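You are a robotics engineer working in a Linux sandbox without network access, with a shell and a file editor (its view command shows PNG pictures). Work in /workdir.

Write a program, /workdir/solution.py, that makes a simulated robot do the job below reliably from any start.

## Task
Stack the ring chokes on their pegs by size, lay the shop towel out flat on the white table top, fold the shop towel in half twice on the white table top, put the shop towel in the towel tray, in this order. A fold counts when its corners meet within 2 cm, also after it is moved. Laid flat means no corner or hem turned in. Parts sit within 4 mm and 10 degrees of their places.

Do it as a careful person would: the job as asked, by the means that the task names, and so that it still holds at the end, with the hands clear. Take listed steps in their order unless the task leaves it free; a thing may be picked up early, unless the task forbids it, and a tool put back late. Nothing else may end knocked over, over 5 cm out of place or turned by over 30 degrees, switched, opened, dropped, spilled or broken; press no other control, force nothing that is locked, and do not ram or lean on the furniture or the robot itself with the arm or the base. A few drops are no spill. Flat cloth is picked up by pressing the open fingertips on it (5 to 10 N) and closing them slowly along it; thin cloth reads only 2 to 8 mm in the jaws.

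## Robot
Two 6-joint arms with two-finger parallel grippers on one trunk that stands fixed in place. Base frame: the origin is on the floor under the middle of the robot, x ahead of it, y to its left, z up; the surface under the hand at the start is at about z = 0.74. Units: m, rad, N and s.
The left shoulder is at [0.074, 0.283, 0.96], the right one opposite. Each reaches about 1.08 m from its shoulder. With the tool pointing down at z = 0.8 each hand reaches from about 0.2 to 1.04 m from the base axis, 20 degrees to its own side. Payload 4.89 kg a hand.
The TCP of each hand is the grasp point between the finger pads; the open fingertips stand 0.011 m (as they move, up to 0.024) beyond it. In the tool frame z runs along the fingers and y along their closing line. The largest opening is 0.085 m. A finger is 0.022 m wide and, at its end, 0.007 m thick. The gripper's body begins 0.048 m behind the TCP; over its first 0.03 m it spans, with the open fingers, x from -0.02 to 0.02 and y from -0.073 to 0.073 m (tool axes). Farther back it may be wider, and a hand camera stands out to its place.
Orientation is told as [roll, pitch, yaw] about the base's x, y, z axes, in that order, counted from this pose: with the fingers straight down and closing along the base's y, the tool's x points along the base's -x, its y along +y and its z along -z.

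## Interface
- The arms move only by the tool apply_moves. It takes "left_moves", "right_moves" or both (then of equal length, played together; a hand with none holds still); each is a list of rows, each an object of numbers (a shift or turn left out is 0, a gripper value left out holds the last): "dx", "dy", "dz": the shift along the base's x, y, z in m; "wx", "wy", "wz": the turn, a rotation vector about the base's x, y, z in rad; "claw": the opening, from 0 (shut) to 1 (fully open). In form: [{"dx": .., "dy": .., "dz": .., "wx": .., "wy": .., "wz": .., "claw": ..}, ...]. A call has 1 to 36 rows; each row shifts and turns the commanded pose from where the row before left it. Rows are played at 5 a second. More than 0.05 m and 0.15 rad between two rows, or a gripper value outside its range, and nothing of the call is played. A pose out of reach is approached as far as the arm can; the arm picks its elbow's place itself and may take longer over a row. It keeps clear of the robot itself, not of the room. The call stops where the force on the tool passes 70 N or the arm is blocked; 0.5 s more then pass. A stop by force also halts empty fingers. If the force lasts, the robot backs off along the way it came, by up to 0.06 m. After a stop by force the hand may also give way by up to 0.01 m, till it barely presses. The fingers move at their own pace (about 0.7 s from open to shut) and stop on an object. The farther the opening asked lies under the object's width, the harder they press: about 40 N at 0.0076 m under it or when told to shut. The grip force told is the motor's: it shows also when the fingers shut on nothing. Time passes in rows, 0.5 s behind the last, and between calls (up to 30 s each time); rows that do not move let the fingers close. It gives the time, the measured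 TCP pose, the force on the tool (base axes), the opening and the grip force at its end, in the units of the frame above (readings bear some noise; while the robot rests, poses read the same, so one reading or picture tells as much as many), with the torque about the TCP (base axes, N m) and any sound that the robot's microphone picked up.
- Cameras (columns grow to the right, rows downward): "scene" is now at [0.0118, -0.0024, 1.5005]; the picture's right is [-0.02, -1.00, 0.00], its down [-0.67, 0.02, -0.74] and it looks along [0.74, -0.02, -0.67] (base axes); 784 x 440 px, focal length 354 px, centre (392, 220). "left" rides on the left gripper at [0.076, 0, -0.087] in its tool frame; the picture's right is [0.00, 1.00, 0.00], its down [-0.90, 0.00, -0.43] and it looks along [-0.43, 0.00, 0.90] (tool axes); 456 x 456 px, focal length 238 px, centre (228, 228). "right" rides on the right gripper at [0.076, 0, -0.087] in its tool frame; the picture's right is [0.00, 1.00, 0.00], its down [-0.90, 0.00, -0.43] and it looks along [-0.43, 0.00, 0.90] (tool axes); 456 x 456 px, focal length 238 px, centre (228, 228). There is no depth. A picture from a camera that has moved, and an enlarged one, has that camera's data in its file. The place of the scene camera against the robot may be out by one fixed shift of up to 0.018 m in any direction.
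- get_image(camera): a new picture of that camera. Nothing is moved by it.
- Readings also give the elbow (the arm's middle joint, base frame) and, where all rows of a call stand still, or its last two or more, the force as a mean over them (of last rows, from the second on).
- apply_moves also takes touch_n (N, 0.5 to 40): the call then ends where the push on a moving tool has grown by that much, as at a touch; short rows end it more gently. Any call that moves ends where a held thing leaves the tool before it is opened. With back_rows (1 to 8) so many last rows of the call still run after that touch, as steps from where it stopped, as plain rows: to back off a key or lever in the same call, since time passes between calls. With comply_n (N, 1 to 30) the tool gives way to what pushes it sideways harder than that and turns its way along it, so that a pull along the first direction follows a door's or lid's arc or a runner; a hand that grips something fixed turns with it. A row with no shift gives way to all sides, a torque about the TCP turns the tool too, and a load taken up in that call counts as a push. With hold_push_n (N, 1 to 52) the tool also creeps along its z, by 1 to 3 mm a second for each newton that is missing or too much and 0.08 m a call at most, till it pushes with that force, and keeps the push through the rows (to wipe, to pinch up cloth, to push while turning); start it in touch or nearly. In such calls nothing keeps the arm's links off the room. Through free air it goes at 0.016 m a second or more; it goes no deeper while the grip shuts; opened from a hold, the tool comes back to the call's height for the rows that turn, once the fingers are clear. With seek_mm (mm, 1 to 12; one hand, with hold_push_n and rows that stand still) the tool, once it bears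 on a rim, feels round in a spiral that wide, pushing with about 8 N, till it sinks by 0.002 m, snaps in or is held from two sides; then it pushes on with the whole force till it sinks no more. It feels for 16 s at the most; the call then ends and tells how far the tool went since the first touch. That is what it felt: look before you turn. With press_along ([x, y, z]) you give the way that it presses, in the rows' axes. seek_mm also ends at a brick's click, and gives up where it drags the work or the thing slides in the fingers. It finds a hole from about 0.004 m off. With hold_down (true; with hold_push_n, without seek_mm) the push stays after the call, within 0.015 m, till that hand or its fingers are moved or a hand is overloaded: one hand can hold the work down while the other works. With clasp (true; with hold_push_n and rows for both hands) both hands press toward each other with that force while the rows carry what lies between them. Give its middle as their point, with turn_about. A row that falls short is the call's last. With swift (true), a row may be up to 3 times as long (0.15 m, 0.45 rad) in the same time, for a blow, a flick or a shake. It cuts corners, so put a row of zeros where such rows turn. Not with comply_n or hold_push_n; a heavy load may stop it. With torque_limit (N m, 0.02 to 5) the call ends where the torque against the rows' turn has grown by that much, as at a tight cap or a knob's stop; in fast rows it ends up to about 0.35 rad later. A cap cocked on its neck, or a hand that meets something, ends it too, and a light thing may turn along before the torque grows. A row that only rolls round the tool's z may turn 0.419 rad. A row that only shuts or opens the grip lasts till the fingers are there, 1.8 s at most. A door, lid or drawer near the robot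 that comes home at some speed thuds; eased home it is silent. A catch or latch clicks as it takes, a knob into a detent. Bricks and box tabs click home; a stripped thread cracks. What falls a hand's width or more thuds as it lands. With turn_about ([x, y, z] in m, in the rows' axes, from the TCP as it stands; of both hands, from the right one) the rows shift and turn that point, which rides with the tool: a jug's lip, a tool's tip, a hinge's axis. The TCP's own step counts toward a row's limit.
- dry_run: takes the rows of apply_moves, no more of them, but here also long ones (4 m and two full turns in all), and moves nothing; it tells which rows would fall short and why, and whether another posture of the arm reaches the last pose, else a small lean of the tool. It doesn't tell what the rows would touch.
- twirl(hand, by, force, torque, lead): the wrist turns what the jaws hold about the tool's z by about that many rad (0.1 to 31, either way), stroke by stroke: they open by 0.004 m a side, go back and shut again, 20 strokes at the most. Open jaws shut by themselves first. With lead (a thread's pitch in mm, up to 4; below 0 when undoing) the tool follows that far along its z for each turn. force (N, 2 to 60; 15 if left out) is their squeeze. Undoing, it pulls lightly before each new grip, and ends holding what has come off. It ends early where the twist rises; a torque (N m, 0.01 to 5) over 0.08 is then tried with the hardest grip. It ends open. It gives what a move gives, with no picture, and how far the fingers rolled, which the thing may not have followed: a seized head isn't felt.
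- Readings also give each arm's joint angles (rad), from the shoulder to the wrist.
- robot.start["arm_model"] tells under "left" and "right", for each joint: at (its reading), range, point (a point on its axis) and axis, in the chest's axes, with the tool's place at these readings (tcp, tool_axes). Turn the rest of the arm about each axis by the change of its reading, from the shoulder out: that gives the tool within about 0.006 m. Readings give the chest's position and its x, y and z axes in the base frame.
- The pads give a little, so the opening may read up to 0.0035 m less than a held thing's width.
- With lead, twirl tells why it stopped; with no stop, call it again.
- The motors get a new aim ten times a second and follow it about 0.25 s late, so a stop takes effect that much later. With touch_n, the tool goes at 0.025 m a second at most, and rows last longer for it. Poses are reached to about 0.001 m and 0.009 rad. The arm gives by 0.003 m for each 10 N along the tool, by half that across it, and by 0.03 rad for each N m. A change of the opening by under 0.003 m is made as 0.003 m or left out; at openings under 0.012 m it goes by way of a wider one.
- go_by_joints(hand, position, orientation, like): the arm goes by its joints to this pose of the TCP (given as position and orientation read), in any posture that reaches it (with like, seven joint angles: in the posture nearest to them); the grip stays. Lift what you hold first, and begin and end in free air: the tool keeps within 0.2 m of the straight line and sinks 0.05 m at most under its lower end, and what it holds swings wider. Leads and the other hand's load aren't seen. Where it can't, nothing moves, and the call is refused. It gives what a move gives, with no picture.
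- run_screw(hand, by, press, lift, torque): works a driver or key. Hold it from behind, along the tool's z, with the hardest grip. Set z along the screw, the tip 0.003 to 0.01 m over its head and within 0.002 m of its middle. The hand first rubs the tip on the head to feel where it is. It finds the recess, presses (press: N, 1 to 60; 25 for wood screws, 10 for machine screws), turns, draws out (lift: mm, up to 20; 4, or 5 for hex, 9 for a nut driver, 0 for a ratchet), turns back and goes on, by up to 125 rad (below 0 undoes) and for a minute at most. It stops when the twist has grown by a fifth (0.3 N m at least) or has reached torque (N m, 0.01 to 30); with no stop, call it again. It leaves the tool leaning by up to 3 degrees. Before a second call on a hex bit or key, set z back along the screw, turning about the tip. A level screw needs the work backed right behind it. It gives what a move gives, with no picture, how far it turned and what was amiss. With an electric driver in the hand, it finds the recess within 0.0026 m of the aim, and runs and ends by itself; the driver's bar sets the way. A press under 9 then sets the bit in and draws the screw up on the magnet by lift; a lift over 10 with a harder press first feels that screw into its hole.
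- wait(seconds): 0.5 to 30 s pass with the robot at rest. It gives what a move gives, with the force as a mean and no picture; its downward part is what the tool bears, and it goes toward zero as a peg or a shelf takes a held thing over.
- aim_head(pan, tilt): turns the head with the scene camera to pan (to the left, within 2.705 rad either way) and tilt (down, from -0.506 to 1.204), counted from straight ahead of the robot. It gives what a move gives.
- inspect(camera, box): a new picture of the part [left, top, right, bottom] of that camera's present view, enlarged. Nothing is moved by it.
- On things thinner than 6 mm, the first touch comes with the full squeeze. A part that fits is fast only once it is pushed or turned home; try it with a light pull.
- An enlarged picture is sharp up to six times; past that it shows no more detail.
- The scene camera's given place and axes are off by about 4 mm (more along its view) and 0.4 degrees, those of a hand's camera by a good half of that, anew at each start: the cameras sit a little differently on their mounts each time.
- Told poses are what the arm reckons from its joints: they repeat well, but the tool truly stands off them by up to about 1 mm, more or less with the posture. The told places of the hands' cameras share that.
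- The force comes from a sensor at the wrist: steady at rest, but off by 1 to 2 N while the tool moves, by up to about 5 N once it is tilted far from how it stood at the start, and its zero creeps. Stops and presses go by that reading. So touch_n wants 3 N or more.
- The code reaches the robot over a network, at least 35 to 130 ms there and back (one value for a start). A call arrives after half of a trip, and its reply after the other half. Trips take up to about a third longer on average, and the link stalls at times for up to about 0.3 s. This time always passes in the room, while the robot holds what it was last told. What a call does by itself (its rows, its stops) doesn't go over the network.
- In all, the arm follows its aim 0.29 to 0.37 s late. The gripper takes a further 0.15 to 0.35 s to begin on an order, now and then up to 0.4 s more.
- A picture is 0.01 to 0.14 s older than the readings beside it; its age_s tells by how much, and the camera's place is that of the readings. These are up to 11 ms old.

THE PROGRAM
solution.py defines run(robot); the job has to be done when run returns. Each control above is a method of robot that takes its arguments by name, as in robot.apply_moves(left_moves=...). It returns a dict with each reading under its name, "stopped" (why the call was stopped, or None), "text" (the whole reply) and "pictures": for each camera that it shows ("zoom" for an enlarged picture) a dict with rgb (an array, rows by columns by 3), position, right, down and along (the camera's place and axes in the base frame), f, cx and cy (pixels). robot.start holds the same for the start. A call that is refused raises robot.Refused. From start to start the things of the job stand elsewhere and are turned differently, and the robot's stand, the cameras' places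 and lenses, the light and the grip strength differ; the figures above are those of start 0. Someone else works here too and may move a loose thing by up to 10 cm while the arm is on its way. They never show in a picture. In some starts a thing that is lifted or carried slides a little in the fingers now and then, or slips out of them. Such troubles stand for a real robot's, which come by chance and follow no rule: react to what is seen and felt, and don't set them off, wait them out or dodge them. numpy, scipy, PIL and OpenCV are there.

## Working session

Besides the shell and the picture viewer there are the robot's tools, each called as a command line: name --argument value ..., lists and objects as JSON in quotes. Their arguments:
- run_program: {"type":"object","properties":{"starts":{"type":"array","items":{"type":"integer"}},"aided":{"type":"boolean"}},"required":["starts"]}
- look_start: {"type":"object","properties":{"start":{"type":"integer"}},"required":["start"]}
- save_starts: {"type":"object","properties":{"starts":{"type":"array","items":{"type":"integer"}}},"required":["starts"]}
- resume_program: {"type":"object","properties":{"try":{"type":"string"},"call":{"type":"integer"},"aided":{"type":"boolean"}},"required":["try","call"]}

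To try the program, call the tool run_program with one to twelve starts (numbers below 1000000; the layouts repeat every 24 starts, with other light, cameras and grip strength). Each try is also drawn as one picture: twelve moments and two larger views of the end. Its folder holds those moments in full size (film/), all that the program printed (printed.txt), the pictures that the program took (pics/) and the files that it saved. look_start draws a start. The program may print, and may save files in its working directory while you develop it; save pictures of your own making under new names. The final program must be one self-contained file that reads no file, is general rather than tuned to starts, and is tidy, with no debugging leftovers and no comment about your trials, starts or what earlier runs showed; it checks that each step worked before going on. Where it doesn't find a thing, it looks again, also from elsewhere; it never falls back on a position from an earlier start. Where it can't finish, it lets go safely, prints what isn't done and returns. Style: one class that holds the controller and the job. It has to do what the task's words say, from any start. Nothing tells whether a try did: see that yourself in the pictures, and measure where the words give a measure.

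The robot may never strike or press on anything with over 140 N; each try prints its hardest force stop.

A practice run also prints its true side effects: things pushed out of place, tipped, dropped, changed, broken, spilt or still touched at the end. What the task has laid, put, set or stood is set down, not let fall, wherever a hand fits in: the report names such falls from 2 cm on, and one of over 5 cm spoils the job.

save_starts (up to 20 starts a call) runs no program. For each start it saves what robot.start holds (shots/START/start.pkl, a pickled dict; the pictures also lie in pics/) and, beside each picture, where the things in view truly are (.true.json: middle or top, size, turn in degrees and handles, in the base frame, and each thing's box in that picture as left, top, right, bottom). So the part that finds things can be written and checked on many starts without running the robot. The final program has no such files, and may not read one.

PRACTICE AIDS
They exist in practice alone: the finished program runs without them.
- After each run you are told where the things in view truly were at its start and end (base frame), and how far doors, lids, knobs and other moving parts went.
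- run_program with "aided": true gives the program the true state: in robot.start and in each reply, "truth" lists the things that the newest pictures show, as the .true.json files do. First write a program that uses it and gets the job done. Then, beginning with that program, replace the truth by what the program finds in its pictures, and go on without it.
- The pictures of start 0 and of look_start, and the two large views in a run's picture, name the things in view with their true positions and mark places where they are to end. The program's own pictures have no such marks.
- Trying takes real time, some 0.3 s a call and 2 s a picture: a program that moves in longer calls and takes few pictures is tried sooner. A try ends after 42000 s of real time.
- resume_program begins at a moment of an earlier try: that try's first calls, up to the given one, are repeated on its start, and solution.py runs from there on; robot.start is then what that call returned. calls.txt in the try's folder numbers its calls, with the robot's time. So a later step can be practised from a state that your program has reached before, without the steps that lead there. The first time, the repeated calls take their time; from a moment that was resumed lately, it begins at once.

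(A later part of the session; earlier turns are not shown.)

```bash
cd /workdir; cat dev/mk.sh; wc -l dev/p_*.py
```

```text
#!/bin/bash
# mk.sh main.py : dev build with logging
cd /workdir/dev; cat p_head.py p_core.py p_rings.py $(ls p_towel.py p_main.py 2>/dev/null) p_dev.py "$@" > ../solution.py; python3 -m py_compile ../solution.py
  253 dev/p_core.py
   61 dev/p_dev.py
  214 dev/p_head.py
   56 dev/p_main.py
  392 dev/p_rings.py
  438 dev/p_towel.py
 1414 total
```

```bash
cd /workdir; cat dev/p_head.py dev/p_core.py
```

```text
"""Stack the ring chokes on their pegs, lay the shop towel flat, fold it twice, put it in the tray.

A pose is (x, y, z, yaw, lean_x, lean_y): the TCP, the turn about the vertical, and the lean of
the fingers away from straight down, as a horizontal vector whose length is the angle.
Pictures are read by colour relative to the white table top, which cancels shadows and casts.
"""
from types import SimpleNamespace

import cv2
import numpy as np
from scipy import ndimage, optimize
from scipy.spatial.transform import Rotation

HANDS = ("left", "right")
ROW_KEYS = ("dx", "dy", "dz", "wx", "wy", "wz")
SIDE = {"left": 1, "right": -1}
PARK = {"left": (0.50, 0.42, 1.02), "right": (0.46, -0.55, 1.02)}
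DOWN = [0, 0, -1]
AHEAD = np.array([1.0, 0.0])
FULL_OPENING = 0.085
TIP = 0.024                                    # shut fingertips beyond the TCP
FINGER = 0.007                                 # a fingertip's thickness
PAD_GIVE = 0.0013                              # how far the hand goes on before a light touch is felt
TABLE_HEIGHT = 0.74                            # first guess; it is measured by touch
BOARD_THICKNESS = 0.018
CHOKE_NAMES = ("small", "medium", "large")
CHOKE_RADIUS = (0.0173, 0.0222, 0.0274)
CHOKE_HEIGHT = (0.013, 0.016, 0.018)
TOWEL_LENGTH, TOWEL_WIDTH = 0.459, 0.351
LAYER = 0.002                                  # the cloth's thickness as it lies
TRAY_HEIGHT = 0.035
# By the number of layers: how far a hem is slid past the table's edge, and what it reads in the jaws.
OVERHANG = {1: 0.017, 2: 0.017, 4: 0.032}
HEM_READING = {1: (0.0003, 0.0028), 2: (0.0022, 0.0041), 4: (0.003, 0.009)}
BITE = 0.021                                   # cloth between the pads
HOVER = 0.021                                  # the fingertips' height as they let go of a hem
FLAP = 0.0265                                  # how far the hem then lands beyond them
MARGIN = 0.020                                 # along a hem, from the corner to the pads' middle
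HEM_LEAN = 0.95
HEM_OPENING = 0.05
# Trailing hanging cloth onto a surface: (part of the way, part of the height).
TRAIL = ((0.015, 1.01), (0.14, 0.93), (0.26, 0.85), (0.57, 0.56), (0.86, 0.2), (0.965, 0.045), (1, 0))
# Carrying a hem over a fold: (part of the way, height over the fold's radius, lean).
ARCH = ((0.01, 0.03, 0.9), (0.25, 0.55, 0.45), (0.48, 0.93, 0), (0.63, 0.79, 0), (0.78, 0.53, 0), (0.93, 0.2, 0), (1, 0, 0))


def unit(v):
    return np.asarray(v, float) / np.linalg.norm(v)


def heading(angle):
    return np.array([np.cos(angle), np.sin(angle)])


def bearing(v):
    return np.arctan2(v[1], v[0])


def left_of(v):
    return np.array([-v[1], v[0]])


def turned(v, angle):
    return np.cos(angle) * np.asarray(v) + np.sin(angle) * left_of(v)


def gap(a, b):
    return float(np.linalg.norm(np.subtract(a, b)))


def nearest(points, point):
    return points[np.linalg.norm(points - point, axis=1).argmin()]


def disc(radius):
    size = 2 * int(round(radius)) + 1
    return cv2.getStructuringElement(cv2.MORPH_ELLIPSE, (size, size))


def morph(mask, operation, radius):
    return cv2.morphologyEx(mask.astype(np.uint8), operation, disc(radius)) > 0


def blobs(mask, least=1):
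    """The connected parts of a mask with at least so many cells, largest first."""
    labels, _ = ndimage.label(mask)
    sizes = np.bincount(labels.ravel())[1:]
    return [labels == i + 1 for i in np.argsort(-sizes) if sizes[i] >= least]


def turn_of(pose):
    return Rotation.from_rotvec([pose[5], -pose[4], 0]) * Rotation.from_rotvec([0, 0, pose[3]])


def finger_axis(pose):
    return turn_of(pose).apply([0, 0, -1])


def tip_length(opening):
    """How far the fingertips stand beyond the TCP at an opening."""
    return TIP - 0.057 + np.sqrt(0.057 ** 2 - (opening / 2 - 0.0065) ** 2)


def pose_at(point, yaw, lean=(0, 0), beyond=TIP):
    """The pose that puts the spot `beyond` the TCP at a point."""
    pose = np.r_[point, yaw, lean].astype(float)
    pose[:3] -= beyond * finger_axis(pose)
    return pose


def project(pic, points):
    local = (np.asarray(points) - pic.position) @ pic.axes.T
    return pic.centre + pic.f * local[..., :2] / np.maximum(local[..., 2:], 1e-3)


def rays(pic, pixels):
    local = (np.asarray(pixels, float) - pic.centre) / pic.f
    return local @ pic.axes[:2] + pic.axes[2]


def on_level(pic, pixels, z):
    """Where the rays through some pixels meet the height z."""
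    ray = rays(pic, pixels)
    return pic.position + ray * (z - pic.position[2]) / np.minimum(ray[..., 2:], -1e-3)


def read(image, pixels):
    """An image's values at a 2-D array of pixels; NaN outside of it."""
    return cv2.remap(image.astype(np.float32), (pixels - 0.5).astype(np.float32), None,
                     cv2.INTER_LINEAR, borderValue=(np.nan,) * 4)


def top_view(pic, middle, half, z, cell):
    """A picture's colours redrawn on a level grid, whose first index runs along x."""
    counts = np.round(np.broadcast_to(half, 2) / cell).astype(int)
    steps = [np.arange(-n, n + 1) * cell for n in counts]
    xy = np.stack(np.meshgrid(*steps, indexing="ij"), -1) + np.asarray(middle)[:2]
    colours = read(pic.colours, project(pic, np.dstack([xy, np.full(xy.shape[:2], z)])))
    return SimpleNamespace(xy=xy, cell=cell, colours=colours)


def cell_values(view, grid, points):
    """The values of a top view's grid at some points."""
    index = (np.asarray(points)[..., :2] - view.xy[0, 0]) / view.cell
    return ndimage.map_coordinates(grid.astype(float), np.moveaxis(np.atleast_2d(index), -1, 0),
                                   order=1, mode="nearest")


def is_table(colours, tolerance=0.06):
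    return (np.hypot(colours[..., 0], colours[..., 1]) < tolerance) & (colours[..., 2] > -0.95)


def is_copper(colours):
    return (colours[..., 0] > 0.33) & (colours[..., 1] > 0.22)


def is_wood(colours):
    red, yellow = colours[..., 0], colours[..., 1]
    return (yellow > 0.14) & (red > 0.3 * yellow) & (red < 1.05 * yellow) & (red < 0.33)


def is_red(colours):
    return (colours[..., 0] > 0.33) & (colours[..., 1] < 0.3 * colours[..., 0])


def is_blue(colours):
    return (colours[..., 0] < -0.11) & (colours[..., 1] < -0.11)


def cloth_mask(view):
    """The cells of a top view that show the towel: red squares, pale stripes and a pale hem."""
    red, yellow = view.colours[..., 0], view.colours[..., 1]
    squares = morph(is_red(view.colours), cv2.MORPH_OPEN, 0.002 / view.cell)
    parts = blobs(morph(squares, cv2.MORPH_CLOSE, 0.009 / view.cell), 0.004 / view.cell ** 2)
    if not parts:
        return squares & False
    tinted = (red > 0.07) & (yellow < 0.07) & morph(parts[0], cv2.MORPH_DILATE, 0.012 / view.cell)
    cloth = morph(morph(parts[0] | tinted, cv2.MORPH_CLOSE, 0.002 / view.cell), cv2.MORPH_OPEN, 0.002 / view.cell)
    return ndimage.binary_fill_holes(blobs(cloth)[0])


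def outline_of(view, mask):
    """A mask's outline, anticlockwise, as points one millimetre apart."""
    contour = max(cv2.findContours(mask.astype(np.uint8), cv2.RETR_EXTERNAL, cv2.CHAIN_APPROX_NONE)[0], key=len)
    points = ndimage.gaussian_filter1d(view.xy[contour[:, 0, 1], contour[:, 0, 0]], 1, axis=0, mode="wrap")
    if cv2.contourArea(points.astype(np.float32), oriented=True) < 0:
        points = points[::-1]
    points = np.vstack([points, points[0]])
    run = np.r_[0, np.cumsum(np.linalg.norm(np.diff(points, axis=0), axis=1))]
    return np.transpose([np.interp(np.arange(0, run[-1], 0.001), run, part) for part in points.T])


def stretch(outline, index, first, last):
    """The part of an outline from `first` to `last` metres past one of its points."""
    return outline.take(index + np.linspace(first * 1000, last * 1000, 20).round().astype(int), axis=0, mode="wrap")


def direction(points):
    """The way that a run of points takes."""
    way = np.linalg.svd(points - points.mean(axis=0))[2][0]
    return way * np.sign(way @ (points[-1] - points[0]))


def missing_tip(outline, index):
    """How far a corner falls short of where its two sides would meet."""
    sides = [stretch(outline, index, 0.025 * way, 0.085 * way) for way in (-1, 1)]
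    normals = np.array([left_of(direction(side)) for side in sides])
    if abs(np.linalg.det(normals)) < 0.7:
        return np.inf
    tip = np.linalg.solve(normals, [normal @ side.mean(axis=0) for normal, side in zip(normals, sides)])
    inside = cv2.pointPolygonTest(outline.astype(np.float32), tuple(map(float, tip)), True)
    return max(0.0, -inside)


class Job:
    def __init__(self, robot):
        self.robot = robot
        self.now = robot.start
        self.table_z = TABLE_HEIGHT
        self.table = None                      # (near, right) and (far, left) corner of the top
        self.mount = {camera: np.zeros(6) for camera in HANDS + ("scene",)}
        self.white = {}
        self.scene = robot.start["pictures"]["scene"]
        self.hand_view = {hand: self.camera_in_tool(hand) for hand in HANDS}
        self.overview = None
        self.pegs = None
        self.board = None
        self.towel_spot = None

    # ---------------------------------------------------------------- moving

    def pose(self, hand):
        turn = Rotation.from_euler("xyz", self.now[f"{hand}_orientation"])
        axis = turn.apply([0, 0, -1])
        lean = axis[:2] * np.arccos(np.clip(-axis[2], -1, 1)) / max(np.hypot(*axis[:2]), 1e-9)
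        yaw = (turn_of(np.r_[0, 0, 0, 0, lean]).inv() * turn).as_rotvec()[2]
        return np.r_[self.now[f"{hand}_position"], yaw, lean]

    def tip(self, hand):
        return self.pose(hand)[:3] + TIP * finger_axis(self.pose(hand))

    def opening(self, hand):
        return self.now[f"{hand}_gripper_width"]

    def force(self, hand):
        return np.array(self.now[f"{hand}_force"])

    def play(self, rows, **options):
        """Play rows for one or both hands; returns why they were stopped, or None."""
        for first in range(0, max(map(len, rows.values())), 36):
            calls = {f"{hand}_moves": part[first:first + 36] for hand, part in rows.items()}
            self.now = self.robot.apply_moves(**calls, **options)
            if self.now["stopped"]:
                return self.now["stopped"]
        return None

    def move(self, paths, step=0.048, opening=None, gradually=False, rest=1, **options):
        """Lead the hands together through their poses; returns why they were stopped, or None."""
        legs = {hand: np.vstack([self.pose(hand), path]) for hand, path in paths.items()}
        spans = np.array([np.diff(leg, axis=0) for leg in legs.values()])
        turns = np.abs(spans[..., 3]) + np.linalg.norm(spans[..., 4:], axis=-1)
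        needed = np.maximum(np.linalg.norm(spans[..., :3], axis=-1) / step, turns / 0.145)
        marks = np.r_[0, np.cumsum(np.maximum(np.ceil(needed.max(axis=0)), 1))]
        rows = {}
        for hand, leg in legs.items():
            poses = np.array([np.interp(np.arange(marks[-1] + 1), marks, part) for part in leg.T]).T
            shifts = [np.r_[b[:3] - a[:3], (turn_of(b) * turn_of(a).inv()).as_rotvec()]
                      for a, b in zip(poses, poses[1:])] + [np.zeros(6)] * rest
            rows[hand] = [dict(zip(ROW_KEYS, map(float, shift))) for shift in shifts]
            if opening is not None:
                widths = np.linspace(self.opening(hand), opening, len(poses) if gradually else 2)[1:]
                for row, width in zip(rows[hand], widths):
                    row["claw"] = float(np.clip(width / FULL_OPENING, 0, 1))
        return self.play(rows, **options)

    def follow(self, paths, **options):
        """Like move, but it goes on where the robot reports that cloth has left a hand."""
        hand = next(iter(paths))
        for _ in range(4):
            leg = np.vstack([self.pose(hand), paths[hand]])
            stopped = self.move(paths, **options)
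            if "left the tool" not in (stopped or ""):
                break
            leg = (leg - self.pose(hand)) * (1, 1, 1, 0.1, 0, 0)
            away = np.linalg.norm(leg, axis=1)
            done = (away[:-1] + away[1:] - np.linalg.norm(np.diff(leg, axis=0), axis=1)).argmin()
            paths = {name: path[done:] for name, path in paths.items()}
        return stopped

    def grip(self, hands, opening):
        return self.play({hand: [{"claw": min(1.0, opening / FULL_OPENING)}] for hand in hands})

    def shifted(self, hand, shift):
        return self.pose(hand) + np.r_[shift, 0, 0, 0]

    def settle_at(self, hand, pose):
        """Bring the hand exactly to a pose that it is already close to."""
        for _ in range(3):
            if gap(self.pose(hand)[:3], pose[:3]) < 0.0004:
                break
            self.move({hand: [pose]})

    def spare_reach(self, hand, pose):
        """How much farther the arm could stretch at a pose; below zero it is out of reach."""
        model = self.robot.start["arm_model"][hand]
        points, normal = np.array(model["point"]), unit(model["axis"][1])
        links = np.diff(points[[1, 3, 4]], axis=0)
        arm = np.linalg.norm(links - np.outer(links @ normal, normal), axis=1).sum()
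        sideways = (points[5] - points[0]) @ normal
        axis = finger_axis(pose)
        wrist = pose[:3] - (points[5][2] - model["tcp"][2]) * axis
        wrist = wrist - self.robot.start["chest position"] - points[0]
        plane = bearing(wrist) - np.arcsin(sideways / np.hypot(*wrist[:2]))
        normal = np.r_[left_of(heading(plane)), 0]
        wrist = wrist - sideways * normal - gap(points[6][:2], points[5][:2]) * unit(np.cross(axis, normal))
        return arm - 0.003 - np.linalg.norm(wrist)

    def outward(self, hand, point):
        return unit(np.asarray(point)[:2] - self.robot.start["arm_model"][hand]["point"][0][:2])

    def within_reach(self, hand, pose, direction=None):
        """The pose, leaned about the fingertips just enough to be reached; None if it can't be."""
        pose = np.asarray(pose, float)
        tip = pose[:3] + TIP * finger_axis(pose)
        direction = self.outward(hand, tip) if direction is None else direction
        for angle in np.arange(0, 0.9, 0.03):
            leaned = pose_at(tip, pose[3], pose[4:] + angle * direction)
            if self.spare_reach(hand, leaned) > 0:
                return leaned
        return None

    def travel(self, goals, opening=None, height=0.10):
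        """Go to poses by way of a safe height of the fingertips over the table."""
        paths = {}
        for hand, goal in goals.items():
            ends = np.array([self.pose(hand), goal], float)
            ends[:, 2] = np.maximum(ends[:, 2], self.table_z + height + TIP)
            ends = [self.within_reach(hand, end) for end in ends]
            if any(end is None for end in ends):
                raise RuntimeError(f"{np.round(goal[:3], 2)} is out of the {hand} hand's reach")
            paths[hand] = ends + [goal]
        return self.move(paths, opening=opening)

    def park(self, hands=HANDS):
        away = {hand: np.r_[PARK[hand], self.pose(hand)[3], 0, 0]
                for hand in hands if gap(self.pose(hand)[:3], PARK[hand]) > 0.02}
        if away:
            self.travel(away)

    # ---------------------------------------------------------------- looking

    def camera_in_tool(self, hand):
        told = self.robot.start["pictures"][hand]
        back = Rotation.from_euler("xyz", self.robot.start[f"{hand}_orientation"]).inv()
        return SimpleNamespace(
            position=back.apply(told["position"] - np.array(self.robot.start[f"{hand}_position"])),
            axes=back.apply([told["right"], told["down"], told["along"]]),
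            f=told["f"], centre=np.array([told["cx"], told["cy"]]), shape=told["rgb"].shape)

    @staticmethod
    def mounted(told, mount):
        """A picture's camera, corrected by a shift and a turn in its own axes."""
        axes = np.array([told["right"], told["down"], told["along"]])
        return SimpleNamespace(position=told["position"] + mount[:3] @ axes,
                               axes=Rotation.from_rotvec(mount[3:]).as_matrix() @ axes,
                               f=told["f"], centre=np.array([told["cx"], told["cy"]]), told=told)

    def develop(self, camera, told):
        """A picture with its corrected camera and its (red, yellow, light) relative to the table."""
        pic = self.mounted(told, self.mount[camera])
        logs = np.log(told["rgb"].astype(np.float32) + 4)
        colours = np.dstack([logs[..., 0] - logs[..., 1], logs[..., 1] - logs[..., 2], logs.max(axis=2)])
        colours = cv2.GaussianBlur(colours, (0, 0), 1.0)
        pixels = np.stack(np.meshgrid(*(np.arange(0, n, 3) for n in colours.shape[1::-1])), -1)
        spots = on_level(pic, pixels, self.table_z)[..., :2]
        low, high = self.table if self.table is not None else ((0.6, -0.5), (1.1, 0.5))
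        seen = colours[::3, ::3][((spots > low) & (spots < high)).all(axis=-1)]
        white = self.white.get(camera, np.array([0.1, 0.1, 4.7]))
        near = np.hypot(*(seen[:, :2] - white[:2]).T) < (0.05 if camera in self.white else 0.2)
        seen = seen[near & (seen[:, 2] > white[2] - 0.6)]
        if len(seen) > 1000:
            counts, reds, yellows = np.histogram2d(seen[:, 0], seen[:, 1], bins=24)
            i, j = np.unravel_index(ndimage.gaussian_filter(counts, 1).argmax(), counts.shape)
            white = np.median(seen[np.hypot(seen[:, 0] - reds[i], seen[:, 1] - yellows[j]) < 0.04], axis=0)
            self.white[camera] = white
        pic.colours = colours - white.astype(np.float32)
        return pic

    def look(self, camera, points):
        """An enlarged picture of the part of a camera's view that holds some points."""
        if camera == "scene":
            lens, shape = self.mounted(self.scene, self.mount[camera]), self.scene["rgb"].shape
        else:
            fixed, pose = self.hand_view[camera], self.pose(camera)
            lens = SimpleNamespace(position=pose[:3] + turn_of(pose).apply(fixed.position), f=fixed.f,
                                   axes=turn_of(pose).apply(fixed.axes), centre=fixed.centre)
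            shape = fixed.shape
        pixels, size = project(lens, points), np.array(shape[1::-1])
        span = size * np.clip((np.ptp(pixels, axis=0) / size).max(), 1 / 6, 1)
        corner = np.clip((pixels.min(axis=0) + pixels.max(axis=0) - span) / 2, 0, size - span)
        reply = self.robot.inspect(camera=camera, box=[int(v) for v in np.r_[corner, corner + span]])
        return self.develop(camera, reply["pictures"]["zoom"])

    def look_around(self, camera, middle, half, z=None):
        corners = np.asarray(middle)[:2] + half * np.array([[1, 1], [1, -1], [-1, 1], [-1, -1]])
        return self.look(camera, np.c_[corners, np.full(4, self.table_z if z is None else z)])

    def find_table(self, pic):
        view = top_view(pic, (0.9, 0), (0.6, 1.1), self.table_z, 0.004)
        parts = blobs(morph(is_table(view.colours, 0.035), cv2.MORPH_OPEN, 4), 5000)
        if not parts:
            return None
        top = morph(parts[0], cv2.MORPH_CLOSE, 8)
        bounds = []
        for axis in (0, 1):
            values = np.ma.array(view.xy[..., axis], mask=~top)
            bounds.append([np.percentile(values.min(axis=axis).compressed(), 35),
                           np.percentile(values.max(axis=axis).compressed(), 65)])
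        return np.array(bounds).T

    def face_table(self):
        """Turn the head to the table and find the edges of its top."""
        self.park()
        for pan in (0.0, -0.4, 0.4):
            self.now = self.robot.aim_head(pan=pan, tilt=0.75)
            self.now = self.robot.wait(seconds=0.5)
            self.scene = self.robot.get_image(camera="scene")["pictures"]["scene"]
            self.table = self.find_table(self.develop("scene", self.scene))
            if self.table is not None:
                return
        raise RuntimeError("the white table top was not found")

    def survey(self):
        """With the hands out of the way, a top view of the whole table."""
        self.park()
        middle, half = self.table.mean(axis=0), np.ptp(self.table, axis=0) / 2
        pic = self.look_around("scene", middle, half)
        self.overview = self.table_view(pic, middle, half, self.table_z + 0.008, 0.002)
        return pic

    def table_view(self, pic, middle, half, z, cell):
        """A top view in which all that lies beyond the table's edges is blank."""
        view = top_view(pic, middle, half, z, cell)
        below = on_level(pic, project(pic, np.dstack([view.xy, np.full(view.xy.shape[:2], z)])), self.table_z)
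        inside = (below[..., :2] > self.table[0] + 0.004) & (below[..., :2] < self.table[1] - 0.004)
        view.colours[~inside.all(axis=-1)] = np.nan
        return view

    def free_spot(self, hand, near, radius):
        """The bare spot of the table nearest to a point that the hand reaches with ease."""
        view = self.overview
        room = ndimage.distance_transform_edt(np.pad(is_table(view.colours), 1))[1:-1, 1:-1] * view.cell
        spots, room = view.xy[::4, ::4].reshape(-1, 2), room[::4, ::4].ravel()
        cost = np.linalg.norm(spots - near[:2], axis=1) + 30 * np.maximum(radius - room, 0)
        for spot in spots[np.argsort(cost)]:
            beside_pegs = self.pegs and min(gap(spot, peg.xy) for peg in self.pegs) < 0.11
            if not beside_pegs and self.spare_reach(hand, np.r_[spot, self.table_z + 0.15, 0, 0, 0]) > 0.02:
                return spot
        raise RuntimeError("there is no free spot on the table")

    def feel_table(self, near):
        spot = self.free_spot("left", near, 0.06)
        self.travel({"left": pose_at(np.r_[spot, self.table_z + 0.03], 0)}, opening=0.02)
        if not self.move({"left": [self.shifted("left", (0, 0, -0.06))]}, step=0.004, touch_n=4):
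            raise RuntimeError("the table was not felt where it was seen")
        self.table_z = self.pose("left")[2] - tip_length(self.opening("left")) + 0.0003
```

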